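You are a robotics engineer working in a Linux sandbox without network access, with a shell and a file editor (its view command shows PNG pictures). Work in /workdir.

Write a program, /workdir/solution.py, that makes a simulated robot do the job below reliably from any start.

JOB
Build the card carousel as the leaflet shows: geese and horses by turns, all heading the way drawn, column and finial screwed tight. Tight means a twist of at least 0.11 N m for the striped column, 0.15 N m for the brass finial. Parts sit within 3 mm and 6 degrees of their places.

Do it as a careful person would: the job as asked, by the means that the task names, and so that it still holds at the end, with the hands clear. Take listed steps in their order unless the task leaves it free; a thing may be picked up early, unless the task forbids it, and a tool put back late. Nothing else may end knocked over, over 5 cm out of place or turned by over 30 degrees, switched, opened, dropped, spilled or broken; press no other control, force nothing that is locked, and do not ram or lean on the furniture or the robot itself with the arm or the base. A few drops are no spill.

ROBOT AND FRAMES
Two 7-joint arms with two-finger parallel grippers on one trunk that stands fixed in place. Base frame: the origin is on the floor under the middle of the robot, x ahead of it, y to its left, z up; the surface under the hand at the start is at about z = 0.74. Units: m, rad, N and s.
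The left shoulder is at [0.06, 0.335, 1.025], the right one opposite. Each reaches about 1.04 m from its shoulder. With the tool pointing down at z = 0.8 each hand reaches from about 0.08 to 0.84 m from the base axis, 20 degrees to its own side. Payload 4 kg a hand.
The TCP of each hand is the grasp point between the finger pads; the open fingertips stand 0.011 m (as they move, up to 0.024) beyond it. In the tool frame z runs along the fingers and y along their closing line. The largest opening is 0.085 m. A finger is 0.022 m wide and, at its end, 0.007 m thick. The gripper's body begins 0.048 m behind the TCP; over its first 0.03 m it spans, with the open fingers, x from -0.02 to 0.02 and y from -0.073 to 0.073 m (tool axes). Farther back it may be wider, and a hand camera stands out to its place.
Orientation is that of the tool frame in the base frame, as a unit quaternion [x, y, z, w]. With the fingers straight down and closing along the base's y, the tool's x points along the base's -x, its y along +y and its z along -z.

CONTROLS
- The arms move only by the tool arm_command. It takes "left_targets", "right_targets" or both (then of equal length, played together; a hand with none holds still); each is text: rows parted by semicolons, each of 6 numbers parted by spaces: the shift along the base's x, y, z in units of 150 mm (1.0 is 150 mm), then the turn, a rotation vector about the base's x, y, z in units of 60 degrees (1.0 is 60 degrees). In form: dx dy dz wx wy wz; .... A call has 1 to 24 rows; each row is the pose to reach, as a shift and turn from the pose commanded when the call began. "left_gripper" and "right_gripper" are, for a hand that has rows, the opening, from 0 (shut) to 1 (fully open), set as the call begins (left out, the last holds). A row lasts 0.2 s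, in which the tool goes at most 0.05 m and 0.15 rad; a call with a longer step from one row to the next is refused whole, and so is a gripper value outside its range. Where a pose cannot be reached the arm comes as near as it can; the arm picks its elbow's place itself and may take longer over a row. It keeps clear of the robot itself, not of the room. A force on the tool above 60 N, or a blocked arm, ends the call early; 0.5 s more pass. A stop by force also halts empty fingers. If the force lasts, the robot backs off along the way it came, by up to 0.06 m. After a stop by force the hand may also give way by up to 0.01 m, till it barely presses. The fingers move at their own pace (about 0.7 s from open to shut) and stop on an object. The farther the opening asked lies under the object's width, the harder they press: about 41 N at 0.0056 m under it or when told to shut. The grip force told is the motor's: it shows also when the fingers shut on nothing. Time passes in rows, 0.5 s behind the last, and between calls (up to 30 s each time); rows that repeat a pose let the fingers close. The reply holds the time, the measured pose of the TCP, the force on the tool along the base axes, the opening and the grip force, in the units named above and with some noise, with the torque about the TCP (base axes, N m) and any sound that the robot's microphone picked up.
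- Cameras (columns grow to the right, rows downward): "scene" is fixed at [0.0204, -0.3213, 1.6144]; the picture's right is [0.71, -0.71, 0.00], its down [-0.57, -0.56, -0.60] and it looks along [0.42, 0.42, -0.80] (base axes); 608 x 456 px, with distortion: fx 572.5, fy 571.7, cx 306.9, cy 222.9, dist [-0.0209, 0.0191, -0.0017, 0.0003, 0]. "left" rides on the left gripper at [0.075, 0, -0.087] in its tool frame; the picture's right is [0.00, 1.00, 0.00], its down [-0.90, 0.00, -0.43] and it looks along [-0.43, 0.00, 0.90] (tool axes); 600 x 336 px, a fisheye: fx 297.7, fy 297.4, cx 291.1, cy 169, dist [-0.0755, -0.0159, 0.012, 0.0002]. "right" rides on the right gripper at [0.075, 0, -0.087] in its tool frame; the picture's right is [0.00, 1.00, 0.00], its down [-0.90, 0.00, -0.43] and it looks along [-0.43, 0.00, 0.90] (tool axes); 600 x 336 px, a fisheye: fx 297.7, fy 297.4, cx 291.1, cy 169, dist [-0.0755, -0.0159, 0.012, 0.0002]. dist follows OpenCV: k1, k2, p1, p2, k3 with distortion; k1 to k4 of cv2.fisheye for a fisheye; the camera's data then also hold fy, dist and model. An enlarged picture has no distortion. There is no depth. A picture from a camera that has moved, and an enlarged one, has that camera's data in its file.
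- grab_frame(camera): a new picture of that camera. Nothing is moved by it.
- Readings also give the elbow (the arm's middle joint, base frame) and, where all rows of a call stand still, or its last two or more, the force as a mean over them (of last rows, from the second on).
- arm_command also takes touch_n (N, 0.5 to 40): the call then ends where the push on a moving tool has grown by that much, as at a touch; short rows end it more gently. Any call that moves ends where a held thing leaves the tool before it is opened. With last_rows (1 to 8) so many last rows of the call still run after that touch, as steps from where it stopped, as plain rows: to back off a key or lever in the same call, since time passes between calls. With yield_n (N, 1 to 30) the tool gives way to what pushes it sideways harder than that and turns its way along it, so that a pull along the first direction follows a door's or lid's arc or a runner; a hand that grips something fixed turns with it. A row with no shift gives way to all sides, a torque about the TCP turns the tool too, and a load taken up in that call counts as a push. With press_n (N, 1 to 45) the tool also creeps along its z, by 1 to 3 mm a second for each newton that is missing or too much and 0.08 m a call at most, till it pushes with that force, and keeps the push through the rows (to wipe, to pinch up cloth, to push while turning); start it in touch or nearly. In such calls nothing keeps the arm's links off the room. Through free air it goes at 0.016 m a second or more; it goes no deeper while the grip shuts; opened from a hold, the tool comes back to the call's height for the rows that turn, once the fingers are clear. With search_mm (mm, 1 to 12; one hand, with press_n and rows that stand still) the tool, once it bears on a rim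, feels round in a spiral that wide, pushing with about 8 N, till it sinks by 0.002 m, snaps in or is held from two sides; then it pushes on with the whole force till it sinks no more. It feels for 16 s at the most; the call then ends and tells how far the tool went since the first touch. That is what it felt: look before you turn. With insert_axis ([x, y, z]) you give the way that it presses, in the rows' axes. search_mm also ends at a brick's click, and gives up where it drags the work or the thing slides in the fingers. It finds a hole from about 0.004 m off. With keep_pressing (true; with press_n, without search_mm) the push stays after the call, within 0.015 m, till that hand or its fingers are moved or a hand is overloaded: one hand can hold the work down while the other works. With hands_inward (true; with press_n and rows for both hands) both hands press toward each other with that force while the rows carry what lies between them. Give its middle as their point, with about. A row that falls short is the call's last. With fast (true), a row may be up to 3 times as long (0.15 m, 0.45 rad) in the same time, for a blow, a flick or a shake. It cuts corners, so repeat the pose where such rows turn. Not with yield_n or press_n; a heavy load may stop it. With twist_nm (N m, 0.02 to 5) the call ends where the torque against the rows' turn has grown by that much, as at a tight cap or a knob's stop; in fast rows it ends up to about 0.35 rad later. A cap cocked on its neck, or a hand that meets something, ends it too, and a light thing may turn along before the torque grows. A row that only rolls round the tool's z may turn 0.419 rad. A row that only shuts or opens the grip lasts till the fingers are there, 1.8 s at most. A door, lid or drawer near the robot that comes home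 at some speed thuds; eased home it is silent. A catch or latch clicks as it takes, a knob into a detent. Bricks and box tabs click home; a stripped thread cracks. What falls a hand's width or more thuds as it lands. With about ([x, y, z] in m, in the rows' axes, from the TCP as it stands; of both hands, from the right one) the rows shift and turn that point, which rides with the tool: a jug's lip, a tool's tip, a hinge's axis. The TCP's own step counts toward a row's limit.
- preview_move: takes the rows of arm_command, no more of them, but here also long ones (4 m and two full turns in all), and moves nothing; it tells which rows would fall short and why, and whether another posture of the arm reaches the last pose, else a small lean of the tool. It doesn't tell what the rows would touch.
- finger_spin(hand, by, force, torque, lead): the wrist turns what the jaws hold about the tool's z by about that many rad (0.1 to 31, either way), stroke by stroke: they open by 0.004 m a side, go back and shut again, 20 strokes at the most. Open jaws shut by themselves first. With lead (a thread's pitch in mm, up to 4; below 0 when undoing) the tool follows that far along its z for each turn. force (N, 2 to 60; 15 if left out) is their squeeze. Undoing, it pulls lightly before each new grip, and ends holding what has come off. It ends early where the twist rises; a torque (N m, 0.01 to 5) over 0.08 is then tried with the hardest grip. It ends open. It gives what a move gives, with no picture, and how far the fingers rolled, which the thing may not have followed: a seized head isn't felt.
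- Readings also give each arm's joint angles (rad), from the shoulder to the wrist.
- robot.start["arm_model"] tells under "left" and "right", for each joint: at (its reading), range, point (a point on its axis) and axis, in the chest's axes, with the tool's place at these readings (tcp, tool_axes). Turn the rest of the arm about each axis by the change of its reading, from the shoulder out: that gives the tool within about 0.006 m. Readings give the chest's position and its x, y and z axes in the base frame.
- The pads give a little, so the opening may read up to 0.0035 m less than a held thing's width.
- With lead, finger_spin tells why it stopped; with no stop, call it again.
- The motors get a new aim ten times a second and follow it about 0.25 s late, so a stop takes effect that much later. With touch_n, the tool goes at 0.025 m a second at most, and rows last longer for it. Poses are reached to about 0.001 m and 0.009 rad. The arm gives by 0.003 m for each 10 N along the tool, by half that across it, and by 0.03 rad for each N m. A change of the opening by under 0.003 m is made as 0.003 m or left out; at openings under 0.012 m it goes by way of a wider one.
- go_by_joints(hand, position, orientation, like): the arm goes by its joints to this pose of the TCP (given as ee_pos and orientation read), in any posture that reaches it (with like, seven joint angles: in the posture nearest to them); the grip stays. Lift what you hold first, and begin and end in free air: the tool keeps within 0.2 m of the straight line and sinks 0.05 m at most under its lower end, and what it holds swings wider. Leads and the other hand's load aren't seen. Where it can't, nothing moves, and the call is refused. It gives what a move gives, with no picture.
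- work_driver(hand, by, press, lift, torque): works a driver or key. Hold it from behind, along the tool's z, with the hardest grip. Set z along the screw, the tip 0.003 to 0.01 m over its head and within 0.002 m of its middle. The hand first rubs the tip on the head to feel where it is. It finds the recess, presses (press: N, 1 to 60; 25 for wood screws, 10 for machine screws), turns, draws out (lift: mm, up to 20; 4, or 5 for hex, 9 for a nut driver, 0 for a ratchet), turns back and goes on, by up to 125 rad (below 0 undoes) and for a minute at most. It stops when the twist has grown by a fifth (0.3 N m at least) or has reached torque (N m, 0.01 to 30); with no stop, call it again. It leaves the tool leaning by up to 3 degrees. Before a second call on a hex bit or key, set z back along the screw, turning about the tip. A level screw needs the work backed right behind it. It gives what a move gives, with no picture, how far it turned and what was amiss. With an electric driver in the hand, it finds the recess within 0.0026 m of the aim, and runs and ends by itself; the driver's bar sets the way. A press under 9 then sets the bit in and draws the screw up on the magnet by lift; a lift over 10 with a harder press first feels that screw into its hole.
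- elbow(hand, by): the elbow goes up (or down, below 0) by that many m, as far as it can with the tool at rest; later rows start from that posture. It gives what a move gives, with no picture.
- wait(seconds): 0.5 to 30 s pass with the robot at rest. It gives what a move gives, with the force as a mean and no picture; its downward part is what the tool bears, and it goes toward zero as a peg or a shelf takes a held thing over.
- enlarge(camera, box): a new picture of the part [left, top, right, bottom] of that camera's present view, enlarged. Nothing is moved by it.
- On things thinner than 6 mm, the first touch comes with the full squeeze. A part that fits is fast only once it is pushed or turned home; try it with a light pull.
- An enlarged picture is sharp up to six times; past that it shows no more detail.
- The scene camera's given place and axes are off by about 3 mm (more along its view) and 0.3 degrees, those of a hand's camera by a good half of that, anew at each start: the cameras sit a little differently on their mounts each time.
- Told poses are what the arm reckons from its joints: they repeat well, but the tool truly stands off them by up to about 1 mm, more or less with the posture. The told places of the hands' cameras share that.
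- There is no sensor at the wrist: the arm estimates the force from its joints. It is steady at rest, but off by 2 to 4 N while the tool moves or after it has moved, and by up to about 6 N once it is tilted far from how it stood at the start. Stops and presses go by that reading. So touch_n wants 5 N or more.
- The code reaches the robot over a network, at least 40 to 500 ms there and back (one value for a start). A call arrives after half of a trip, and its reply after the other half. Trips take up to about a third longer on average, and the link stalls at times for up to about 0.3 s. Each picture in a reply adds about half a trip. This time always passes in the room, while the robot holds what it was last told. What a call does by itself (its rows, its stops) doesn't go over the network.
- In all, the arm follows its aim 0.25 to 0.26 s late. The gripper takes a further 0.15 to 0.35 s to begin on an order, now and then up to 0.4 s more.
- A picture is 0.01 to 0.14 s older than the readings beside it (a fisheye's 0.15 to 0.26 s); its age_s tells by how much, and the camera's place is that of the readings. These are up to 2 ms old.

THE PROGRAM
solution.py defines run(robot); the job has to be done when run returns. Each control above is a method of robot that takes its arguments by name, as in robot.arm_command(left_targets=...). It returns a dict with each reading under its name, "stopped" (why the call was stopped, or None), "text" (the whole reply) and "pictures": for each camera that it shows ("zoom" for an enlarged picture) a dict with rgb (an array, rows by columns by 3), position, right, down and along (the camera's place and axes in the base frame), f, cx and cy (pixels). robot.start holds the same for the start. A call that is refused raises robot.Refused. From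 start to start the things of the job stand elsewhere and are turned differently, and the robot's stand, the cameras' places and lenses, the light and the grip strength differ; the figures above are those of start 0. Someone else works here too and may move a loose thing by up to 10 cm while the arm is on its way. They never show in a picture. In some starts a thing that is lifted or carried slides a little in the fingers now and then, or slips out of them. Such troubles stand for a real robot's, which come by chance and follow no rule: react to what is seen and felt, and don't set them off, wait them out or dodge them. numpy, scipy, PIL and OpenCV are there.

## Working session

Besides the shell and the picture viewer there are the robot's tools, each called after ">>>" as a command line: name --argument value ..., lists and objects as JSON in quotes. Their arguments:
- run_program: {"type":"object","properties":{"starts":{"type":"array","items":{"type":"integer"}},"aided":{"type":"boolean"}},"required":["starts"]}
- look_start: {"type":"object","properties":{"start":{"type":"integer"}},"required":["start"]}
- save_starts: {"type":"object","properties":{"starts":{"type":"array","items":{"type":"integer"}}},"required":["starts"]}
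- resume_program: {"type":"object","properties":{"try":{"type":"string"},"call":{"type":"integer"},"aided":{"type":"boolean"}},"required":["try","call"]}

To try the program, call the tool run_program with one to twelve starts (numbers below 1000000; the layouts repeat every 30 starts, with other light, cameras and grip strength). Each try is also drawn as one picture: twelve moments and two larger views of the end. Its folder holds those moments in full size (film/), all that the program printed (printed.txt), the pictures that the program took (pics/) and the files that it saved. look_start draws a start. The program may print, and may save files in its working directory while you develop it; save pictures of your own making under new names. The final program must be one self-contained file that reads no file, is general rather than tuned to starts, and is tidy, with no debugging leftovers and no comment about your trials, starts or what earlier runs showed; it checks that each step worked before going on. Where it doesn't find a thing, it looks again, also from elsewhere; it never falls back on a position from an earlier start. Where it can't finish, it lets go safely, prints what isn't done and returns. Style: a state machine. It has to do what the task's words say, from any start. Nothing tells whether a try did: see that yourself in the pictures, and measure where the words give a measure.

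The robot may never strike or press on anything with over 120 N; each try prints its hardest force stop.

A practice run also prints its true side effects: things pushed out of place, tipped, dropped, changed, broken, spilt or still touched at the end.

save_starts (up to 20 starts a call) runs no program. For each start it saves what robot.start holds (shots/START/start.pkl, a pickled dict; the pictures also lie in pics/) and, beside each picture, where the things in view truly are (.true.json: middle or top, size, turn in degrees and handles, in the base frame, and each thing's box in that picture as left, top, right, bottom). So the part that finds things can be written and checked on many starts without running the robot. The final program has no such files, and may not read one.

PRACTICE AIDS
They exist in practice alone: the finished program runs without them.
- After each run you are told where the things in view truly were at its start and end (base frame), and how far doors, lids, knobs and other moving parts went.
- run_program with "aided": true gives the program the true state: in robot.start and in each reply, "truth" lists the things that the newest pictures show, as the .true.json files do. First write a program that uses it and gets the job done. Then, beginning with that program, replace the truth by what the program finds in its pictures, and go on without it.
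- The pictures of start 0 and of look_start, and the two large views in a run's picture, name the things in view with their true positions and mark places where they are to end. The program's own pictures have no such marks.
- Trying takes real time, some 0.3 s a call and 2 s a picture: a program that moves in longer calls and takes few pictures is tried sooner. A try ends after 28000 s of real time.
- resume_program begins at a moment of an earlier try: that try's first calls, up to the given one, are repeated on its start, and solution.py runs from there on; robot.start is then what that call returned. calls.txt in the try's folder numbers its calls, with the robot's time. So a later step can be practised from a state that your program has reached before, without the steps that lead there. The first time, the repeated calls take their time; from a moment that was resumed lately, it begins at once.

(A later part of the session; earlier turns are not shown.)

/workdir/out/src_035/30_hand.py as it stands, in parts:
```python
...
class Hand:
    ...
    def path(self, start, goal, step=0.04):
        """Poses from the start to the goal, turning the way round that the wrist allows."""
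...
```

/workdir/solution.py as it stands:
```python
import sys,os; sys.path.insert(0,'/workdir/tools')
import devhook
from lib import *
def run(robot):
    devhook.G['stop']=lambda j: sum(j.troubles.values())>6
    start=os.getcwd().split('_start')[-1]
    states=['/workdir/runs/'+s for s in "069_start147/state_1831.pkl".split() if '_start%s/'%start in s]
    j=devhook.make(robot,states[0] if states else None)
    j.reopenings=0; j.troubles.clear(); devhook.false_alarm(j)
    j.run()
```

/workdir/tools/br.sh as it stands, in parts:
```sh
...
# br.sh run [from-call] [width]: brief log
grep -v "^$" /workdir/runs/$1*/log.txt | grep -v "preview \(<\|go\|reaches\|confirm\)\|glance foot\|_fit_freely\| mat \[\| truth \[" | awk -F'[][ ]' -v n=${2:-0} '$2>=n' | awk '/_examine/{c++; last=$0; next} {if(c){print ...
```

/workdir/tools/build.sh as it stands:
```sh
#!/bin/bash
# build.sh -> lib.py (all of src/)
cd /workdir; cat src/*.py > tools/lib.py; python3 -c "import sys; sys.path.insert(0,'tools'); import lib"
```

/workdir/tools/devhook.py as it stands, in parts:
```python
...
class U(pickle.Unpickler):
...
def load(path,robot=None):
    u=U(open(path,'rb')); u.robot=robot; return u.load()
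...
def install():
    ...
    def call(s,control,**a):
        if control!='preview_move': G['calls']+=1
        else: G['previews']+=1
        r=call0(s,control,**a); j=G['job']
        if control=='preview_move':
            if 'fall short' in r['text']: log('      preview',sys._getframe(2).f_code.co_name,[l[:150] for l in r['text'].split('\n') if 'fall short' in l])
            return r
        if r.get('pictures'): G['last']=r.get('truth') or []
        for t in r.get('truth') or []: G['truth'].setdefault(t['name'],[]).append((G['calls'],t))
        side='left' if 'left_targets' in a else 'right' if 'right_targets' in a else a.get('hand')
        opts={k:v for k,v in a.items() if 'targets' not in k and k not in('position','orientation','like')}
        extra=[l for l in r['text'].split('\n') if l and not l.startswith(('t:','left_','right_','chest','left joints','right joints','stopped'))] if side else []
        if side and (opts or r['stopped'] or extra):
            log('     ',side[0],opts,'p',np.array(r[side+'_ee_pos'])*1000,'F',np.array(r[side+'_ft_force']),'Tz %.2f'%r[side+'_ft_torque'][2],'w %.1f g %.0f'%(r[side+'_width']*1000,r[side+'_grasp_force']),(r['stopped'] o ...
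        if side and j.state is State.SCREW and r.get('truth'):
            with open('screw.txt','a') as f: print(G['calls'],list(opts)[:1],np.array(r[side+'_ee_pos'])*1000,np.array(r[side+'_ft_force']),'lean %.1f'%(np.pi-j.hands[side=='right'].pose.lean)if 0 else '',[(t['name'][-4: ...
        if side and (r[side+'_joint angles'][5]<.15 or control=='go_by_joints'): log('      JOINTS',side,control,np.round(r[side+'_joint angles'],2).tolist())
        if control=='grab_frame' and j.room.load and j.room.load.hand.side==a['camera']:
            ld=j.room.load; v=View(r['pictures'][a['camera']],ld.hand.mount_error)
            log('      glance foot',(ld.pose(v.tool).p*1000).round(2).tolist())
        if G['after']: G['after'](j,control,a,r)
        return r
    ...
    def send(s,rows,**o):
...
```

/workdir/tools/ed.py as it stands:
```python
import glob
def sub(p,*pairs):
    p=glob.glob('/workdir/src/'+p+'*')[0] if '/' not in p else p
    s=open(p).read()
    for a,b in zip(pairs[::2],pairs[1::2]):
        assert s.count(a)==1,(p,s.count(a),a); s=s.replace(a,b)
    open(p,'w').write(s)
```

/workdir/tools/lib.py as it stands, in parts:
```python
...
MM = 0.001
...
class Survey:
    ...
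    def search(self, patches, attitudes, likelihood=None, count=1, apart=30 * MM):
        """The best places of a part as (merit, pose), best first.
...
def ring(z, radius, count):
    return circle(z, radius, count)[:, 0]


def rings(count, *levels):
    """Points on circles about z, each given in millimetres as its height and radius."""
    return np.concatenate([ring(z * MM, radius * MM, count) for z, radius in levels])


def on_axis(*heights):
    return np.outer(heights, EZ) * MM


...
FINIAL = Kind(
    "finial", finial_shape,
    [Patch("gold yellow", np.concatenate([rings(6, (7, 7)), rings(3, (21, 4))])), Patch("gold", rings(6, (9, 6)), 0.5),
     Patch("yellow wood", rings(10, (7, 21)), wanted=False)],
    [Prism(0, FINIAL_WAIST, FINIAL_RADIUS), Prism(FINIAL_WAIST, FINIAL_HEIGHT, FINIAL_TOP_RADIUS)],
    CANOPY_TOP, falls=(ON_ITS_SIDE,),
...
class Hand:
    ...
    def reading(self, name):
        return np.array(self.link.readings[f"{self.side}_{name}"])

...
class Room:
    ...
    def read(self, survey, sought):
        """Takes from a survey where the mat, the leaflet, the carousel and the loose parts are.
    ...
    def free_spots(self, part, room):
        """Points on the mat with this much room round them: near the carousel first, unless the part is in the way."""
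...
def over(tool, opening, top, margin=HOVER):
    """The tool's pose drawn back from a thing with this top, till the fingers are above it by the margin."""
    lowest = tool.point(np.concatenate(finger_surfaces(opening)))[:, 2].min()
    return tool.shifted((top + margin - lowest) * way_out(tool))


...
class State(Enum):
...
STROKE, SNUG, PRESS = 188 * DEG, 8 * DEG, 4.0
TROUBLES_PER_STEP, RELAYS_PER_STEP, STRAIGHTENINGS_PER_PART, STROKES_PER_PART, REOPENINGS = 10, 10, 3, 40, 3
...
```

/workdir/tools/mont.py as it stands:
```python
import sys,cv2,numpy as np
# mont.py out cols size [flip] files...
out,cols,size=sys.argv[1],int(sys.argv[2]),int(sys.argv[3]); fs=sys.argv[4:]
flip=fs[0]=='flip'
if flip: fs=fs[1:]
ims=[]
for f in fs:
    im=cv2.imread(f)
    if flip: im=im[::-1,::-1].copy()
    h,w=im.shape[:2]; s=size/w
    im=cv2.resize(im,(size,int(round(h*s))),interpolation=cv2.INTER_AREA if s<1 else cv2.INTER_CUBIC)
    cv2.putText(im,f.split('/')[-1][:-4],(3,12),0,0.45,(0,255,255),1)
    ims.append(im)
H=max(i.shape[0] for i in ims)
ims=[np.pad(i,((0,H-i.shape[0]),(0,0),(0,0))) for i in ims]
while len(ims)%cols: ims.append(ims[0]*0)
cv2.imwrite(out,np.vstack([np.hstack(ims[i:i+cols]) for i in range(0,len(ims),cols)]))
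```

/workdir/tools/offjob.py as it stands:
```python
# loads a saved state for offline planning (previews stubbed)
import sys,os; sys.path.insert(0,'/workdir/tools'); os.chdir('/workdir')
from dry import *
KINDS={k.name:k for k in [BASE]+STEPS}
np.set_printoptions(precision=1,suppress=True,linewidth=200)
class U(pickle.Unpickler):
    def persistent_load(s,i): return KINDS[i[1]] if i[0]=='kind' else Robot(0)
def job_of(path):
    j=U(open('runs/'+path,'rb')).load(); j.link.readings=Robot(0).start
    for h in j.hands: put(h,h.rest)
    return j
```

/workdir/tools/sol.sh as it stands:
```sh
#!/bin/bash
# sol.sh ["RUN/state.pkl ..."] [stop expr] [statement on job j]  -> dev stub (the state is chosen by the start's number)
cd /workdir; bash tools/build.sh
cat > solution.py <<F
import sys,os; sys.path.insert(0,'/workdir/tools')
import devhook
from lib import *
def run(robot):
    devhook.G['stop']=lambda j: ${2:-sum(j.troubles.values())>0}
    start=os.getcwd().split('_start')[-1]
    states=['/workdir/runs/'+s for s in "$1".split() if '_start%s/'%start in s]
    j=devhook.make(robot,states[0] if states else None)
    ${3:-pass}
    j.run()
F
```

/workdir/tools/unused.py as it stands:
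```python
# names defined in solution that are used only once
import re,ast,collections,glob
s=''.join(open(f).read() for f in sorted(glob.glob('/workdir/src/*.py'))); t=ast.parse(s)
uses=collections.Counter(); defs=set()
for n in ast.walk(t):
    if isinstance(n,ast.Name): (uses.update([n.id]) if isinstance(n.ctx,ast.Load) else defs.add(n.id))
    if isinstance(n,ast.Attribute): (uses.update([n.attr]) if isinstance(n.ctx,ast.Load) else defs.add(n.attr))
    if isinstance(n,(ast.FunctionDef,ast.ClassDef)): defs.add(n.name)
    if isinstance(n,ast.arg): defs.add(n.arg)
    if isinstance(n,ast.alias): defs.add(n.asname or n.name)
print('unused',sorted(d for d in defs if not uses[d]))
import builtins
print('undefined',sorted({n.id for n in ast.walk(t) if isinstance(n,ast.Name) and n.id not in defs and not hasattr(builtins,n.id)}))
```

```bash
cd /workdir && sed -n '/== UNSCREW/,/== RECOVER/p' runs/072_start147/log.txt | cut -c1-170 | head -50; grep "press_n" runs/072_start147/screw.txt | cut -c1-200
```

```text
[1882 258s] == UNSCREW finial 9 t=3555 previews 16
[1885 278s]    f016_finial_last_look sup 0.86 p [508.8  16.2 920.1] loc [0.9 0.4 0. ] rot [ 0.  0. -0.] TRUE d[ 0. -0. -1.] tilt 0 yaw -174.0 (est lean 0.0 yaw -120)
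[1887 280s]       l {'touch_n': 10} p [509.   16.3 949.2] F [ 0.4 -0.6  0.6] Tz 0.01 w 36.0 g 0   
[1888 282s]       l {'left_gripper': 0.0} p [508.7  15.8 949.7] F [-0.7  0.2  1. ] Tz 0.01 w 23.5 g 38   
[1890 304s]       l {'left_gripper': 0.4235294117647059} p [508.6  15.7 948.8] F [-0.3  0.   1. ] Tz -0.18 w 36.0 g 0   
[1893 310s]       l {'left_gripper': 0.0} p [509.5  16.5 950.2] F [-0.6 -0.4  0.8] Tz -0.20 w 23.5 g 39   
[1895 332s]       l {'left_gripper': 0.4235294117647059} p [508.6  16.8 949.7] F [-0.3 -0.8  0.6] Tz -0.08 w 36.5 g 0   
[1898 337s]       l {'left_gripper': 0.0} p [509.3  16.1 949.9] F [-1.5  1.   0.7] Tz -0.01 w 23.5 g 38   
[1900 355s]       l {'left_gripper': 0.4235294117647059} p [508.6  16.1 949.3] F [-0.7  1.5  0.5] Tz -0.11 w 36.5 g 0   
[1903 360s]       l {'left_gripper': 0.0} p [508.7  15.9 949.5] F [-0.2  1.2  0. ] Tz -0.02 w 23.5 g 39   
[1905 379s]       l {'left_gripper': 0.4235294117647059} p [509.3  16.2 950. ] F [0.6 1.2 0.2] Tz 0.06 w 36.5 g 0   
[1908 385s]       l {'left_gripper': 0.0} p [508.7  15.4 950.4] F [-2.1  1.3  1.8] Tz -0.05 w 24.0 g 39   
[1910 407s]       l {'left_gripper': 0.4235294117647059} p [508.9  15.5 949.7] F [-0.9  0.1  0. ] Tz -0.09 w 36.0 g 0   
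[1913 413s]       l {'left_gripper': 0.0} p [508.7  15.7 950. ] F [-0.9  0.1  0.6] Tz 0.00 w 24.0 g 39   
[1915 435s]       l {'left_gripper': 0.4235294117647059} p [508.8  15.7 950.5] F [ 0.8  2.3 -0.8] Tz -0.07 w 36.0 g 0   
[1918 442s]       l {'left_gripper': 0.0} p [508.7  16.  950.5] F [ 0.3  0.9 -0.2] Tz 0.02 w 23.5 g 39   
[1920 466s]       l {'left_gripper': 0.4235294117647059} p [509.   16.2 950.5] F [-0.4  1.3  0.5] Tz -0.06 w 35.5 g 0   
[1923 472s]       l {'left_gripper': 0.0} p [509.4  15.8 950.3] F [-0.6 -0.1  2.1] Tz -0.13 w 23.5 g 38   
[1925 497s]       l {'left_gripper': 0.4235294117647059} p [508.4  15.7 949.3] F [-0.8  0.5  0.1] Tz -0.08 w 36.5 g 0   
[1928 501s] == PICK finial 9 t=3709 previews 18
[1928 504s]    plan 0.34 w24 o36 left z [0.0, 0.0, -1.0] x [-0.71, -0.71, 0.0]
[1930 506s]    f017_finial_last_look sup 0.74 p [508.5  16.1 923.5] loc [ 0.2 -0.2  0. ] rot [ 0.  0. -0.] TRUE d[ 1. -0.  0.] tilt 0 yaw -109.0 (est lean 0.0 yaw -120)
[1932 508s]       l {'touch_n': 10} p [508.6  16.6 950.1] F [-1.2  0.9  0.7] Tz -0.19 w 36.5 g 0   
[1933 512s]       l {'left_gripper': 0.0} p [508.5  16.6 950.1] F [-1.2  1.1  0.9] Tz -0.19 w 23.5 g 39   
[1934 518s] == RELAY finial 9 t=3722 previews 21
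[1936 537s]    f018_finial_measure_load sup 0.07 p [514.2 314.7 777. ] loc [-1.   0.8 -1.9] rot [ 1.5  3.4 -0. ] TRUE d[-5.  3. 11.] tilt 111 yaw 64.0 (est lean 2.3 yaw -
[1936 537s]    f019_finial_measure_load sup 0.05 p [509.  317.1 768.8] loc [-6.8  1.3 -9.9] rot [ 3.2 14.3 -0. ] TRUE d[-2.  1. 19.] tilt 111 yaw 64.0 (est lean 13.2 yaw 
[1936 537s] !! TROUBLE the finial is not seen in the fingers
[1936 537s] == RECOVER finial 9 t=3726 previews 23
1837 ['press_n'] [507.9  14.7 949.4] [-1.5 -0.1  4.2]  [('base', [509, 16, 781], -113.0, 0), ('lumn', [509, 16, 865], -60.0, 0), ('nial', [509, 16, 937], 41.0, 0)] [4, 0, 0, 0, 0, 0]
1842 ['press_n'] [508.5  15.2 949.6] [-3.2 -0.2  4. ]  [('base', [509, 16, 781], -113.0, 0), ('lumn', [509, 16, 866], -60.0, 0), ('nial', [509, 16, 936], -147.0, 0)] [4, 0, 0, 0, 0, 0]
1847 ['press_n'] [508.1  15.3 948.9] [-1.6 -0.1  4.5]  [('base', [509, 16, 780], -113.0, 0), ('lumn', [509, 16, 865], -60.0, 0), ('nial', [509, 16, 935], 25.0, 0)] [4, 0, 0, 0, 0, 0]
1852 ['press_n'] [508.4  15.2 949.5] [-3.7 -0.3  4.7]  [('base', [509, 16, 781], -113.0, 0), ('lumn', [509, 16, 866], -60.0, 0), ('nial', [509, 16, 935], -162.0, 0)] [4, 0, 0, 0, 0, 0]
1857 ['press_n'] [508.4  16.2 949.5] [ 0.5 -1.   1.8]  [('base', [509, 16, 780], -113.0, 0), ('lumn', [509, 16, 865], -60.0, 0), ('nial', [509, 17, 934], 11.0, 0)] [4, 0, 0, 0, 0, 0]
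1862 ['press_n'] [509.   16.3 949.4] [-1.   1.7  3.2]  [('base', [509, 16, 780], -113.0, 0), ('lumn', [509, 16, 865], -60.0, 0), ('nial', [509, 16, 933], -174.0, 0)] [4, 0, 0, 0, 0, 0]
```

```bash
cd /workdir && sed -n '/== SCREW column/,/== CHECK column/p' runs/069_start147/log.txt | cut -c1-230 | sed 's/stopped in row/row/; s/the torque against the turn//' | tail -32
```

```text
[206 400s] == SCREW column 2 t=462 previews 125
[208 403s]    f045_column_last_look sup 0.77 p [507.3  15.3 803. ] loc [0.  0.2 0. ] rot [0. 0. 0.] TRUE d[-0. -0.  1.] tilt 0 yaw -36.0 (est lean 0.0 yaw -60)
[210 406s]       l {'touch_n': 10} p [507.8  15.  892.9] F [ 0.  -0.4  0.5] Tz -0.12 w 42.5 g 0   [('l base', -89.0), ('column', -36.0), ('finial', 125.0)]
[211 409s]       l {'left_gripper': 0.0} p [507.5  15.2 893.3] F [-1.7  0.8  1. ] Tz -0.10 w 29.5 g 39   [('l base', -89.0), ('column', -36.0), ('finial', 125.0)]
[212 425s]       l {'press_n': 4.0, 'twist_nm': 0.35} p [506.9  13.8 892.9] F [-2.2  0.4  3.8] Tz -0.17 w 29.5 g 39   [('l base', -89.0), ('column', 136.0), ('finial', 125.0)]
[213 427s]       l {'left_gripper': 0.49411764705882344} p [506.9  13.9 892.9] F [ 1.   0.5 -0.4] Tz -0.19 w 42.5 g 0   [('l base', -89.0), ('column', 135.0), ('finial', 125.0)]
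[216 432s]       l {'left_gripper': 0.0} p [507.8  15.5 893.6] F [ 0.8 -0.6  0.2] Tz -0.11 w 29.5 g 39   [('l base', -89.0), ('column', 135.0), ('finial', 125.0)]
[217 448s]       l {'press_n': 4.0, 'twist_nm': 0.35} p [506.5  14.4 893.1] F [ 0.9 -1.3  3.7] Tz -0.03 w 29.5 g 39   [('l base', -89.0), ('column', -53.0), ('finial', 125.0)]
[218 451s]       l {'left_gripper': 0.49411764705882344} p [506.5  14.4 892.9] F [1.2 0.9 0. ] Tz -0.05 w 42.5 g 0   [('l base', -89.0), ('column', -52.0), ('finial', 125.0)]
[221 459s]       l {'left_gripper': 0.0} p [507.4  15.4 894.5] F [-0.8  0.9 -0.6] Tz -0.17 w 30.0 g 39   [('l base', -89.0), ('column', -52.0), ('finial', 125.0)]
[222 475s]       l {'press_n': 4.0, 'twist_nm': 0.35} p [507.2  14.6 893.8] F [0.4 1.  3.6] Tz -0.12 w 30.0 g 39   [('l base', -89.0), ('column', 119.0), ('finial', 125.0)]
[223 477s]       l {'left_gripper': 0.49411764705882344} p [507.4  15.7 891.6] F [0.5 1.2 0.8] Tz -0.13 w 42.5 g 0   [('l base', -90.0), ('column', 119.0), ('finial', 125.0)]
[226 483s]       l {'left_gripper': 0.0} p [507.4  15.1 893.9] F [ 1.   0.9 -1. ] Tz -0.20 w 29.5 g 38   [('l base', -89.0), ('column', 119.0), ('finial', 125.0)]
[227 505s]       l {'press_n': 4.0, 'twist_nm': 0.35} p [507.2  14.9 893.2] F [-0.2  1.8  4.8] Tz -0.13 w 29.5 g 39   [('l base', -90.0), ('column', -69.0), ('finial', 125.0)]
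[228 507s]       l {'left_gripper': 0.49411764705882344} p [507.3  14.7 891.2] F [-0.9 -0.9  0.7] Tz -0.11 w 42.5 g 0   [('l base', -90.0), ('column', -69.0), ('finial', 125.0)]
[231 512s]       l {'left_gripper': 0.0} p [507.6  15.6 894.3] F [0.5 0.2 0.2] Tz -0.16 w 29.5 g 39   [('l base', -90.0), ('column', -69.0), ('finial', 125.0)]
[232 529s]       l {'press_n': 4.0, 'twist_nm': 0.35} p [507.   14.7 893.5] F [-0.4 -1.3  3. ] Tz -0.07 w 29.5 g 38   [('l base', -90.0), ('column', 103.0), ('finial', 125.0)]
[233 531s]       l {'left_gripper': 0.49411764705882344} p [507.3  15.8 892.4] F [-0.4  0.2  1.5] Tz -0.12 w 42.5 g 0   [('l base', -90.0), ('column', 103.0), ('finial', 125.0)]
[236 536s]       l {'left_gripper': 0.0} p [507.1  14.7 893.5] F [-0.7  0.8  1.6] Tz -0.02 w 30.0 g 39   [('l base', -90.0), ('column', 103.0), ('finial', 125.0)]
[237 546s]       l {'press_n': 4.0, 'twist_nm': 0.35} p [507.2  15.  893. ] F [0.8 2.  5.4] Tz 0.20 w 30.0 g 38   [('l base', -90.0), ('column', -24.0), ('finial', 125.0)]
[238 548s]       l {'left_gripper': 0.49411764705882344} p [507.1  15.1 892.9] F [0.8 1.8 0.9] Tz 0.06 w 42.5 g 0   [('l base', -90.0), ('column', -24.0), ('finial', 125.0)]
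[241 553s]       l {'left_gripper': 0.0} p [507.9  15.6 893.8] F [ 0.3 -1.   0.4] Tz -0.06 w 29.5 g 38   [('l base', -90.0), ('column', -24.0), ('finial', 125.0)]
[242 559s]       l {'press_n': 4.0, 'twist_nm': 0.25} p [507.   15.6 893.6] F [-0.7  2.9  1.1] Tz -0.10 w 29.5 g 39 row 7 (left hand): the torque grew by the amount asked; the commanded pose is n  [('l base', -92.0), ('
[243 564s]       l {'press_n': 4.0} p [507.2  15.6 893.5] F [ 0.2 -0.1  4.8] Tz 0.38 w 29.5 g 39   [('l base', -97.0), ('column', -43.0), ('finial', 125.0)]
[244 567s]       l {'left_gripper': 0.49411764705882344} p [507.1  15.7 893.4] F [ 0.3 -0.8  0.2] Tz -0.12 w 42.5 g 0   [('l base', -97.0), ('column', -43.0), ('finial', 125.0)]
[247 571s]       l {'left_gripper': 0.0} p [507.3  15.2 894.3] F [-1.2  1.8  1.4] Tz -0.18 w 29.5 g 38   [('l base', -97.0), ('column', -43.0), ('finial', 125.0)]
[248 575s]       l {'press_n': 4.0, 'twist_nm': 0.25} p [507.5  15.  894. ] F [ 0.  -0.2  1. ] Tz -0.31 w 29.5 g 39 row 4 (left hand): the torque grew by the amount asked; the commanded pose is n  [('l base', -100.0), (
[249 580s]       l {'press_n': 4.0} p [509.1  15.5 894. ] F [-0.5 -0.4  4.7] Tz 0.36 w 29.5 g 39   [('l base', -105.0), ('column', -52.0), ('finial', 125.0)]
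[250 583s]       l {'left_gripper': 0.49411764705882344} p [509.1  15.5 893.9] F [-0.3 -0.3  0.6] Tz -0.11 w 42.5 g 0   [('l base', -105.0), ('column', -52.0), ('finial', 125.0)]
[251 586s]       l {'left_gripper': 0.0} p [509.1  15.5 894.1] F [-0.4 -0.3  0.8] Tz -0.11 w 29.5 g 39   [('l base', -105.0), ('column', -52.0), ('finial', 125.0)]
[253 594s]       l {'left_gripper': 0.49411764705882344} p [508.   14.7 892.1] F [0.2 2.2 0.8] Tz -0.28 w 42.5 g 0   [('l base', -113.0), ('column', -60.0), ('finial', 125.0)]
[254 595s] == CHECK column 2 t=587 previews 127
```

```bash
cd /workdir && python - <<'E'
import sys; sys.path.insert(0,'tools')
from ed import sub
sub('50_job','''        The finial is drawn tight only after a look at the figures, which its thread can jolt as it takes.
''','''        While the finial still runs free and can be undone alone, the figures below it are looked over.
''',
'''            if kind is FINIAL and ahead <= last and not self.looked_over and self.reopenings < REOPENINGS:
''','''            if kind is FINIAL and ahead < 1.5 * STROKE and not self.looked_over and self.reopenings < REOPENINGS:
''')
E
sed -i "s/if side and j.state is State.SCREW and r.get('truth'):/if side and j.state in (State.SCREW,State.UNSCREW) and r.get('truth'):/" tools/devhook.py
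bash tools/sol.sh "069_start147/state_1831.pkl" "sum(j.troubles.values())>2" "j.reopenings=0; j.troubles.clear(); devhook.false_alarm(j)"
```

```text
(no output)
```

>>> resume_program --try "069_start147" --call 1831 --aided true

```text
start 147: the program ran to its end; ended at 4455 s after 568 calls; force stops 0; side effects: none; picture: runs/073_start147/film.png
truly, at the start (base frame, m): carousel base middle [0.507, 0.015, 0.78], turned -89.0 degrees; plastic washer middle [0.341, 0.149, 0.759], turned -89.0 degrees; carousel deck middle [0.318, 0.284, 0.762], turned 19.0 degrees; carousel goose middle [0.483, -0.14, 0.801], turned -89.0 degrees; carousel horse middle [0.484, -0.215, 0.801], turned -89.0 degrees; carousel goose middle [0.565, -0.289, 0.801], turned -89.0 degrees; carousel horse middle [0.563, -0.14, 0.801], turned -89.0 degrees; carousel goose middle [0.564, -0.214, 0.801], turned -89.0 degrees; carousel horse middle [0.485, -0.29, 0.801], turned -89.0 degrees; striped canopy middle [0.576, 0.284, 0.773], turned -6.0 degrees; pennant flag middle [0.374, -0.239, 0.777], turned -89.0 degrees; striped column middle [0.678, 0.054, 0.755], turned -165.0 degrees; brass finial middle [0.399, -0.115, 0.762], turned 125.0 degrees; carousel project board middle [0.452, 0.015, 0.751], turned -89.0 degrees; carousel leaflet middle [0.808, 0.031, 0.873], turned -92.0 degrees; tree layer middle [0.576, -0.565, 0.799], turned -90.0 degrees
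truly, at the end (base frame, m): carousel base middle [0.509, 0.018, 0.78], turned -118.0 degrees; carousel deck middle [0.508, 0.018, 0.786], turned -99.0 degrees; carousel goose middle [0.527, -0.031, 0.824], turned 21.0 degrees; carousel horse middle [0.559, 0.01, 0.824], turned 81.0 degrees; carousel goose middle [0.457, 0.026, 0.824], turned -98.0 degrees; carousel horse middle [0.476, -0.022, 0.824], turned -39.0 degrees; carousel goose middle [0.54, 0.059, 0.824], turned 142.0 degrees; carousel horse middle [0.489, 0.067, 0.824], turned -157.0 degrees; striped canopy middle [0.508, 0.018, 0.896], turned -27.0 degrees; pennant flag middle [0.506, 0.005, 0.962], turned -100.0 degrees; striped column middle [0.509, 0.018, 0.865], turned -64.0 degrees; brass finial middle [0.509, 0.018, 0.933], turned -64.0 degrees; tree layer middle [0.576, -0.565, 0.799], turned -90.0 degrees; battery light bar middle [0.529, -0.565, 0.757], turned -90.0 degrees; scalloped mount middle [0.624, -0.565, 0.799], turned -90.0 degrees; grass layer middle [0.675, -0.565, 0.799], turned -90.0 degrees
FIND: the canopy is not in sight
FIND: the flag is not in sight
The carousel is built.
```

```bash
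cd /workdir; grep "== \|TROUBLE\|FAKE" runs/073_start147/log.txt | cut -c1-130
```

```text
[1831 0s] == SCREW finial 10 t=3410 previews 0
[1861 172s] == LOOK_OVER finial 10 t=3497 previews 2
[1876 230s] FAKE ALARM; real: 0
[1876 230s] == UNSCREW finial 9 t=3535 previews 16
[1917 440s] == PICK finial 9 t=3677 previews 18
[1923 454s] == RELAY finial 9 t=3689 previews 21
[1934 472s] == PICK canopy 9 t=3706 previews 23
[1940 492s] == RELAY canopy 8 t=3723 previews 26
[1949 524s] == CHECK horse 8 t=3738 previews 28
[1955 542s] == REVIEW canopy 9 t=3756 previews 32
[1961 558s] == FIND canopy 9 t=3774 previews 36
[1967 575s] !! TROUBLE the canopy is not in sight
[1967 575s] == RECOVER canopy 9 t=3796 previews 41
[1968 578s] == SURVEY canopy 9 t=3803 previews 41
[1988 613s] == FIND canopy 9 t=3840 previews 59
[1996 637s] == PICK canopy 9 t=3870 previews 67
[2004 655s] == MOUNT canopy 9 t=3893 previews 71
[2024 704s] == CHECK canopy 9 t=3930 previews 75
[2030 717s] == FIND finial 10 t=3948 previews 79
[2034 724s] == PICK finial 10 t=3958 previews 83
[2040 735s] == MOUNT finial 10 t=3971 previews 86
[2058 769s] == SCREW finial 10 t=3997 previews 90
[2088 910s] == LOOK_OVER finial 10 t=4078 previews 92
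[2107 976s] == SCREW finial 10 t=4126 previews 106
[2135 1104s] == CHECK finial 10 t=4212 previews 108
[2141 1116s] == FIND flag 11 t=4227 previews 112
[2141 1116s] !! TROUBLE the flag is not in sight
[2141 1116s] == RECOVER flag 11 t=4227 previews 112
[2141 1116s] == SURVEY flag 11 t=4227 previews 112
[2159 1148s] == FIND flag 11 t=4264 previews 129
[2163 1161s] == PICK flag 11 t=4276 previews 133
[2172 1184s] == MOUNT flag 11 t=4303 previews 137
[2195 1252s] == MOUNT flag 11 t=4334 previews 141
[2208 1274s] == CHECK flag 11 t=4351 previews 145
[2215 1289s] == LOOK_OVER flag 12 t=4371 previews 149
[2234 1351s] == FINISH flag 12 t=4421 previews 163
```

```bash
cd /workdir && sed -n '/== RELAY canopy/,/== CHECK horse/p;/== FIND canopy 9 t=3774/,/== PICK canopy/p' runs/073_start147/log.txt | cut -c1-210 | grep -v glance | head -48; sed -n '/== MOUNT flag 11 t=4303/,/== CHECK flag/p' runs/073_start147/log.txt | cut -c1-190
```

```text
[1940 492s] == RELAY canopy 8 t=3723 previews 26
[1943 499s]    f020_canopy_measure_load sup 0.27 p [ 333.1 -223.5  779.9] loc [ 0.6 -0.9  1.8] rot [ 0.4 -1.5 -0.1] TRUE d[ 5. -6.  0.] tilt 25 yaw -125.0 (est lean 1.6 yaw -100)
[1943 500s]    f021_canopy_measure_load sup 0.51 p [ 343.3 -235.4  785.5] loc [10.5 11.2  7.4] rot [ 11.5 -11.    0.1] TRUE d[-1.  1. -5.] tilt 25 yaw -125.0 (est lean 16.1 yaw -99)
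[1945 508s]       l {'touch_n': 9} p [ 333.3 -222.4  837.3] F [-1.7  2.6  6.3] Tz 0.03 w 22.3 g 39 stopped in row 4 (left hand): the force on the tool changed by as much as was asked; the c  
[1946 513s]       l {'touch_n': 6} p [ 333.7 -223.2  837.6] F [-0.7  1.7  4.2] Tz 0.07 w 22.3 g 39 stopped in row 5 (left hand): the force on the tool changed by as much as was asked; the c  
[1947 518s]       l {'touch_n': 8} p [ 333.9 -223.3  837.7] F [-0.1  1.   2.4] Tz -0.12 w 22.3 g 38 stopped in row 7 (left hand): the force on the tool changed by as much as was asked; the c  
[1948 522s]       l {'left_gripper': 0.4235294117647059} p [ 333.2 -222.4  838. ] F [-2.3 -0.7  1.2] Tz -0.12 w 36.5 g 0   
[1949 524s] == CHECK horse 8 t=3738 previews 28
[1961 558s] == FIND canopy 9 t=3774 previews 36
[1961 558s]    truth [('dec', 786, 0), ('goo', 824, 0), ('goo', 824, 0), ('goo', 824, 0), ('hor', 824, 0), ('hor', 824, 0), ('hor', 824, 0)]
[1963 566s]       l {'hand': 'left'} p [ 380.3  559.9 1050.2] F [-0.7  0.2 -0.9] Tz -0.19 w 36.5 g 0   
[1963 566s]       JOINTS left go_by_joints [-0.65, 0.22, -0.03, 1.6, 0.0, 1.32, 0.8]
[1967 572s]    f032_canopy_fit_best sup 0.17 p [ 327.1 -229.3  749. ] loc [ 7.2 -4.7  0. ] rot [ 0.  0. -0.] TRUE d[ 1.  1. 26.] tilt 29 yaw -108.0 (est lean 0.0 yaw -100)
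[1967 573s]    f033_canopy_fit_best sup 0.20 p [ 337.2 -219.4  756.5] loc [-4.2  3.5  7.5] rot [19.7 -6.   0.1] TRUE d[ -2. -12.  20.] tilt 29 yaw -108.0 (est lean 20.6 yaw -99)
[1967 574s]    f034_canopy_fit_best sup 0.24 p [ 343.1 -220.3  757.8] loc [-0.1  6.  -0.8] rot [19.1 16.3  0.1] TRUE d[ 0. -6. 23.] tilt 29 yaw -108.0 (est lean 39.8 yaw -100)
[1967 574s]    f035_canopy_fit_best sup 0.14 p [ 322.1 -206.9  749. ] loc [-7.5 -8.8  0. ] rot [0. 0. 0.] TRUE d[  6. -21.  26.] tilt 29 yaw -108.0 (est lean 0.0 yaw -99)
[1967 575s]    f036_canopy_fit_freely sup 0.25 p [ 343.  -220.5  757.7] loc [ 0.1 -0.1 -0. ] rot [-0.1 -0.1 -0. ] TRUE d[ 0. -6. 23.] tilt 29 yaw -108.0 (est lean 39.7 yaw -100)
[1967 575s] !! TROUBLE the canopy is not in sight
[1967 575s] == RECOVER canopy 9 t=3796 previews 41
[1968 578s] == SURVEY canopy 9 t=3803 previews 41
[1971 583s]       l {'left_gripper': 1.0} p [ 361.8  150.7 1032. ] F [0.6 0.8 0.4] Tz 0.07 w 85.2 g 0   
[1981 596s]       r {'right_gripper': 1.0} p [ 362.3 -189.1 1032.9] F [-1.  -0.8  0.7] Tz 0.15 w 84.7 g 0   
[1988 603s]    TRUTH [([0.328, -0.228, 0.799], -108.0, 29)]
[1988 613s]    mat [453.  17. 749.] 0 leaflet [711.  37. 740.] -2 base [505.  17. 780.]; canopy [ 319. -237.  773.]; finial [513. 317. 762.]; flag None
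[1988 613s] == FIND canopy 9 t=3840 previews 59
[1988 613s]    truth [('dec', 786, 0), ('goo', 824, 0), ('goo', 824, 0), ('goo', 824, 0), ('hor', 824, 0), ('hor', 824, 0), ('hor', 824, 0)]
[1992 623s]    f037_canopy_fit_best sup 0.18 p [ 312.3 -239.9  749. ] loc [-6.7 -2.9  0. ] rot [0. 0. 0.] TRUE d[16. 12. 26.] tilt 29 yaw -108.0 (est lean 0.0 yaw 0)
[1992 625s]    f038_canopy_fit_best sup 0.21 p [ 330.9 -223.2  750.1] loc [11.9 13.8  1.1] rot [  9.2 -20.1  -0.2] TRUE d[ 5. -1. 27.] tilt 29 yaw -108.0 (est lean 22.1 yaw 1)
[1992 625s]    f039_canopy_fit_best sup 0.18 p [ 320.3 -225.9  749. ] loc [-2.4  1.1  0. ] rot [ 0.  0. -0.] TRUE d[ 8. -2. 26.] tilt 29 yaw -108.0 (est lean 0.0 yaw 1)
[1992 626s]    f040_canopy_fit_best sup 0.22 p [ 342.8 -235.6  757.4] loc [ 14.  -11.4   4.7] rot [-17.  -14.7   0. ] TRUE d[-1.  4. 22.] tilt 29 yaw -108.0 (est lean 35.3 yaw -6)
[1992 627s]    f041_canopy_fit_freely sup 0.22 p [ 342.7 -235.6  757.4] loc [-0. -0. -0.] rot [-0.  0. -0.] TRUE d[-1.  4. 22.] tilt 29 yaw -108.0 (est lean 35.3 yaw -6)
[1996 636s]    f042_canopy_fit_best sup 0.91 p [ 339.4 -227.6  778.8] loc [ 3.5  0.6 -0.5] rot [ 0.2  1.  -0. ] TRUE d[ 0. -1. -1.] tilt 29 yaw -108.0 (est lean 29.0 yaw -180)
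[1996 637s]    f043_canopy_fit_freely sup 0.91 p [ 339.4 -227.6  778.8] loc [ 0. -0. -0.] rot [ 0. -0.  0.] TRUE d[ 0. -1. -1.] tilt 29 yaw -108.0 (est lean 29.0 yaw -180)
[1996 637s] == PICK canopy 9 t=3870 previews 67
[2172 1184s] == MOUNT flag 11 t=4303 previews 137
[2175 1190s]    f086_flag_locate_carousel sup 0.55 p [508.3  18.6 872. ] loc [-4.6  0.8  0. ] rot [0. 0. 0.] 
[2176 1191s]    f087_flag_measure_mouth sup 1.00 p [508.7  18.5 947. ] loc [0.1 0.4 0. ] rot [0. 0. 0.] 
[2178 1194s]    f088_flag_measure_mouth sup 1.00 p [508.7  19.  947. ] loc [-0.5  0.   0. ] rot [0. 0. 0.] 
[2178 1194s]    f089_flag_measure_foot sup 0.69 p [508.8  24.7 971.5] loc [-6.1  0.3 -0. ] rot [-0. -0. -0.] TRUE d[ -3. -19.  -7.] tilt 1 yaw -100.0 (est lean 0.3 yaw -90)
[2179 1195s]       glance foot [508.76, 24.65, 971.4]
[2180 1197s]       l {'touch_n': 9} p [ 508.1   17.  1016.9] F [-0.2  1.7  0.8] Tz -0.02 w 4.8 g 36   
[2181 1198s]       glance foot [508.97, 19.33, 954.92]
[2182 1201s]       l {'touch_n': 9} p [ 508.4   16.8 1015.5] F [-1.2  2.8  7.1] Tz 0.00 w 4.8 g 36   
[2183 1202s]       glance foot [509.05, 18.7, 953.59]
[2184 1208s]       l {'touch_n': 9} p [ 508.4   16.8 1015.4] F [-1.9  2.7 12.4] Tz 0.00 w 4.8 g 36   
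[2185 1209s]       glance foot [509.48, 18.57, 953.88]
[2186 1214s]       l {'touch_n': 9} p [ 508.7   16.7 1015.4] F [-2.7  3.4 17.9] Tz 0.00 w 4.8 g 36   
[2187 1216s]       glance foot [509.84, 18.4, 953.62]
[2188 1222s]       l {'touch_n': 9} p [ 508.2   16.7 1015.3] F [-1.   2.8 21.8] Tz -0.08 w 4.8 g 36   
[2189 1223s]       glance foot [509.68, 18.06, 953.79]
[2190 1229s]       l {'touch_n': 9} p [ 508.8   16.3 1015.3] F [-2.8  2.  29.2] Tz -0.21 w 4.8 g 36   
[2191 1231s]       glance foot [509.92, 17.78, 953.46]
[2192 1236s]       l {'touch_n': 9} p [ 507.9   16.8 1015.1] F [-1.9  1.2 34.2] Tz -0.23 w 4.8 g 36   
[2193 1245s]       l {'touch_n': 6} p [ 509.4   15.4 1009.1] F [-2.3  0.9  1.3] Tz -0.01 w 4.8 g 35 stopped in row 10 (left hand): the force on the tool changed by as much as was asked; the 
[2194 1249s]       l {'touch_n': 8} p [ 509.4   15.5 1009.1] F [-1.4  0.7  0.1] Tz -0.05 w 4.8 g 36 stopped in row 6 (left hand): the force on the tool changed by as much as was asked; the c
[2195 1252s] == MOUNT flag 11 t=4334 previews 141
[2197 1256s]    f090_flag_locate_carousel sup 0.66 p [508.6  18.2 872. ] loc [-0.7  0.4  0. ] rot [0. 0. 0.] 
[2198 1257s]    f091_flag_measure_mouth sup 1.00 p [509.   18.3 947. ] loc [-0.1  0.3  0. ] rot [0. 0. 0.] 
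[2200 1260s]    f092_flag_measure_mouth sup 1.00 p [508.8  18.9 947. ] loc [-0.5 -0.1  0. ] rot [0. 0. 0.] 
[2200 1260s]    f093_flag_measure_foot sup 1.00 p [509.5  14.  971.7] loc [ 4.6 -0.1 -0. ] rot [-0.  0.  0.] TRUE d[ -3. -13.  -0.] tilt 2 yaw -100.0 (est lean 0.0 yaw -90)
[2201 1261s]       glance foot [509.49, 13.95, 971.43]
[2202 1263s]       l {'touch_n': 9} p [ 508.    21.1 1017.9] F [-0.3  1.9  0.9] Tz -0.09 w 4.8 g 36   
[2203 1264s]       glance foot [508.94, 18.64, 955.83]
[2204 1265s]       l {'touch_n': 9} p [ 508.3   21.  1011.9] F [-0.6  1.1  1. ] Tz -0.05 w 4.8 g 36   
[2205 1266s]       glance foot [509.15, 18.45, 950.02]
[2206 1271s]       l {'touch_n': 6} p [508.2  21.2 996.8] F [-1.9  1.4 -0.1] Tz 0.03 w 4.8 g 36   
[2207 1273s]       l {'left_gripper': 0.22352941176470587} p [508.2  21.2 996.9] F [-2.   1.2 -0.1] Tz 0.02 w 18.7 g 0   
[2208 1274s] == CHECK flag 11 t=4351 previews 145
```

```bash
cd /workdir && python tools/mont.py out/a.png 4 380 runs/073_start147/f089_*.jpg runs/073_start147/f093_*.jpg runs/073_start147/f021_*.jpg runs/073_start147/f086*.jpg; sed -n '/== FIND flag 11 t=4264/,/== MOUNT flag/p' runs/073_start147/log.txt | cut -c1-200
```

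```text
[2159 1148s] == FIND flag 11 t=4264 previews 129
[2159 1148s]    truth [('dec', 786, 0), ('goo', 824, 0), ('goo', 824, 0), ('goo', 824, 0), ('hor', 824, 0), ('hor', 824, 0), ('hor', 824, 0)]
[2163 1156s]    f077_flag_fit_best sup 0.41 p [ 376.8 -228.   749. ] loc [1.  1.8 0. ] rot [ 0.   0.  -9.6] TRUE d[ -3. -11.  -0.] tilt 7 yaw -101.0 (est lean 0.0 yaw -100)
[2163 1157s]    f078_flag_fit_best sup 0.24 p [ 377.9 -229.3  749. ] loc [-2.3 -2.9  0. ] rot [0.  0.  2.1] TRUE d[ -4. -10.  -0.] tilt 7 yaw -101.0 (est lean 0.0 yaw -268)
[2163 1157s]    f079_flag_fit_best sup 0.28 p [ 378.  -229.3  749. ] loc [ 3.8 -0.5 -0. ] rot [ 0.   0.  -0.9] TRUE d[ -4. -10.  -0.] tilt 7 yaw -101.0 (est lean 0.0 yaw -31)
[2163 1158s]    f080_flag_fit_best sup 0.31 p [ 378.4 -229.4  749. ] loc [-1.7  3.7  0. ] rot [ 0.   0.  21.3] TRUE d[ -4. -10.  -0.] tilt 7 yaw -101.0 (est lean 0.0 yaw -129)
[2163 1158s]    f081_flag_fit_best sup 0.22 p [ 378.2 -229.   749. ] loc [ 1.7 -3.4  0. ] rot [ 0.   0.  -4.8] TRUE d[ -4. -10.  -0.] tilt 7 yaw -101.0 (est lean 0.0 yaw 25)
[2163 1159s]    f082_flag_fit_best sup 0.27 p [ 378.  -229.3  749. ] loc [-3.8  0.5  0. ] rot [ 0.   0.  21.2] TRUE d[ -4. -10.  -0.] tilt 7 yaw -101.0 (est lean 0.0 yaw -189)
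[2163 1160s]    f083_flag_fit_best sup 0.94 p [ 372.8 -224.6  749.3] loc [-2.4 -2.2  0.3] rot [ -5.8   4.6 -10.8] TRUE d[ -1. -12.  -1.] tilt 7 yaw -101.0 (est lean 7.4 yaw -101)
[2163 1161s]    f084_flag_fit_freely sup 0.94 p [ 372.8 -224.6  749.3] loc [-0.  0.  0.] rot [-0. -0.  0.] TRUE d[ -2. -12.  -1.] tilt 7 yaw -101.0 (est lean 7.4 yaw -101)
[2163 1161s] == PICK flag 11 t=4276 previews 133
[2164 1166s]    plan 0.58 w5 o19 left z [-0.15, -0.25, -0.96] x [0.15, 0.95, -0.27]
[2165 1167s]       l {'left_gripper': 0.22352941176470587} p [ 380.   560.2 1049.7] F [-0.5  0.4  0.5] Tz -0.09 w 19.2 g 0   
[2167 1172s]    f085_flag_last_look sup 0.50 p [ 373.  -224.9  749.3] loc [0.3 0.2 0. ] rot [-0.4 -0.6  5.7] TRUE d[ -2. -12.  -1.] tilt 7 yaw -101.0 (est lean 7.4 yaw -95)
[2169 1174s]       l {'touch_n': 10} p [ 379.3 -225.8  810.7] F [-1.3  2.1  0.5] Tz 0.00 w 19.2 g 0   
[2170 1176s]       l {'left_gripper': 0.0} p [ 379.4 -225.8  810.8] F [-1.7  2.3  0.8] Tz 0.01 w 4.8 g 36   
[2172 1184s] == MOUNT flag 11 t=4303 previews 137
```

View /workdir/out/a.png

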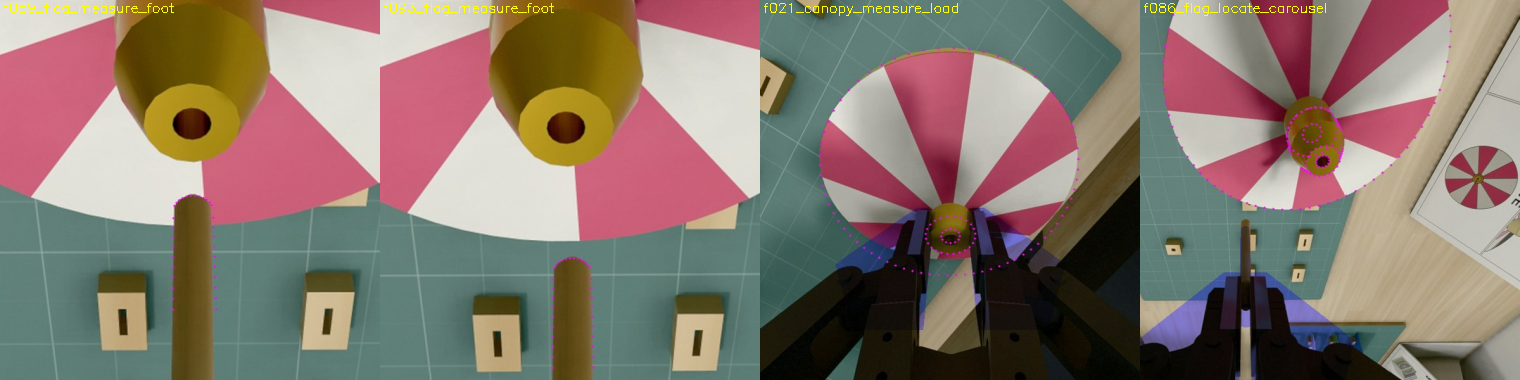

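```bash
cd /workdir && python - <<'E'
import sys; sys.path.insert(0,'tools')
from ed import sub
sub('35_room','''        around = np.concatenate([on_axis(5), ring(5 * MM, room - 20 * MM, 16), rings(12, (80, 55), (125, 55))])
''','''        floor = [ring(5 * MM, radius, 16) for radius in np.linspace(0, room - 20 * MM, 4)]
        around = np.concatenate(floor + [rings(12, (80, 55), (125, 55))])
''')
sub('50_job','''        load = self.room.load
        for _ in range(7):
''','''        load = self.room.load
        unloaded = load.hand.reading("ft_force")[2]
        for _ in range(7):
''',
'''            if load.hand.send([row * k / 4 for k in (1, 2, 3, 4, 4)], touch_n=9):
                return
''','''            stopped = load.hand.send([row * k / 4 for k in (1, 2, 3, 4, 4)], touch_n=9)
            if stopped or load.hand.reading("ft_force")[2] > unloaded + 6:
                return
''')
E
bash tools/build.sh; python - <<'E'
import re,glob
# force after each line_up step, relative to the first reading in that mount
import numpy as np
v=[]
for f in glob.glob('/workdir/runs/06[5-9]*/log.txt')+glob.glob('/workdir/runs/070*/log.txt'):
    for l in open(f):
        if "{'touch_n': 9}" in l and 'stopped' not in l:
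            m=re.search(r'F \[([^\]]*)\]',l); v.append(float(m.group(1).split()[2]))
v=np.array(v); print(len(v),np.percentile(v,[1,10,50,90,99]),np.sort(v)[-12:])
E
python - <<'E'
import sys; sys.path.insert(0,'/workdir/tools')
from offjob import *
import glob
for sf in sorted(glob.glob('runs/073_start147/state_*.pkl')):
    j=job_of(sf[5:])
    if j.state is State.RELAY:
        p=j.room.load.part; t0=time.time(); S=j.room.free_spots(p,p.kind.radius+30*MM); print(p.kind.name,len(S),[(s[:2]*1000).round().astype(int).tolist() for s in S[:8]],'%.1fs'%(time.time()-t0))
E
```

```text
773 [-2.756 -1.3    0.2    1.9    3.928] [3.5 3.5 3.7 3.9 4.  4.  4.2 4.2 4.2 4.3 4.8 5.5]
finial 92 [[513, 317], [483, 317], [333, 257], [543, 317], [393, 287], [453, 317], [363, 287], [573, 317]] 0.1s
canopy 17 [[393, 287], [363, 287], [393, 317], [333, 287], [393, 257], [363, 317], [333, 317], [393, 347]] 0.1s
```

```bash
cd /workdir && python - <<'E'
import sys; sys.path.insert(0,'tools')
from ed import sub
sub('50_job','unloaded + 6:','unloaded + 8:')
sub('00_head','''The program is a state machine that takes each part of the leaflet through the states PICK, MOUNT,
SCREW and CHECK. Parts are spotted by their colours in wide pictures and measured by their outlines
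in enlarged ones. A state that does not work out raises Trouble, which leads to RECOVER.
''','''The program is a state machine that takes each part of the leaflet through the states FIND, PICK, MOUNT,
SCREW and CHECK. Parts are spotted by their colours in wide pictures and measured by their outlines
in enlarged ones. A state that does not work out raises Trouble, which leads to RECOVER.
''')
E
bash tools/build.sh; cat src/*.py > solution.py; awk 'length>120{print FILENAME": "FNR}' src/*.py; python tools/unused.py | tail -2; python -c "import ast;ast.parse(open('solution.py').read())"; grep -n -i "open(\|pickle\|import os\|truth\|start [0-9]" solution.py; cp -r src out/src_074; cat > tools/endcheck.py <<'E'
# film strip of the two end views of runs
import sys,cv2,glob,numpy as np
for r in sys.argv[1:]: print(r,sorted(glob.glob('/workdir/runs/%s/film/*'%r))[-3:])
E
```

```text
unused ['_', '__getitem__', '__init__', '__matmul__', '__post_init__', 'check', 'finish', 'look_over', 'mount', 'pick', 'relay', 'review', 'screw', 'turn_deck', 'unscrew']
undefined ['refusal', 'trouble']
```

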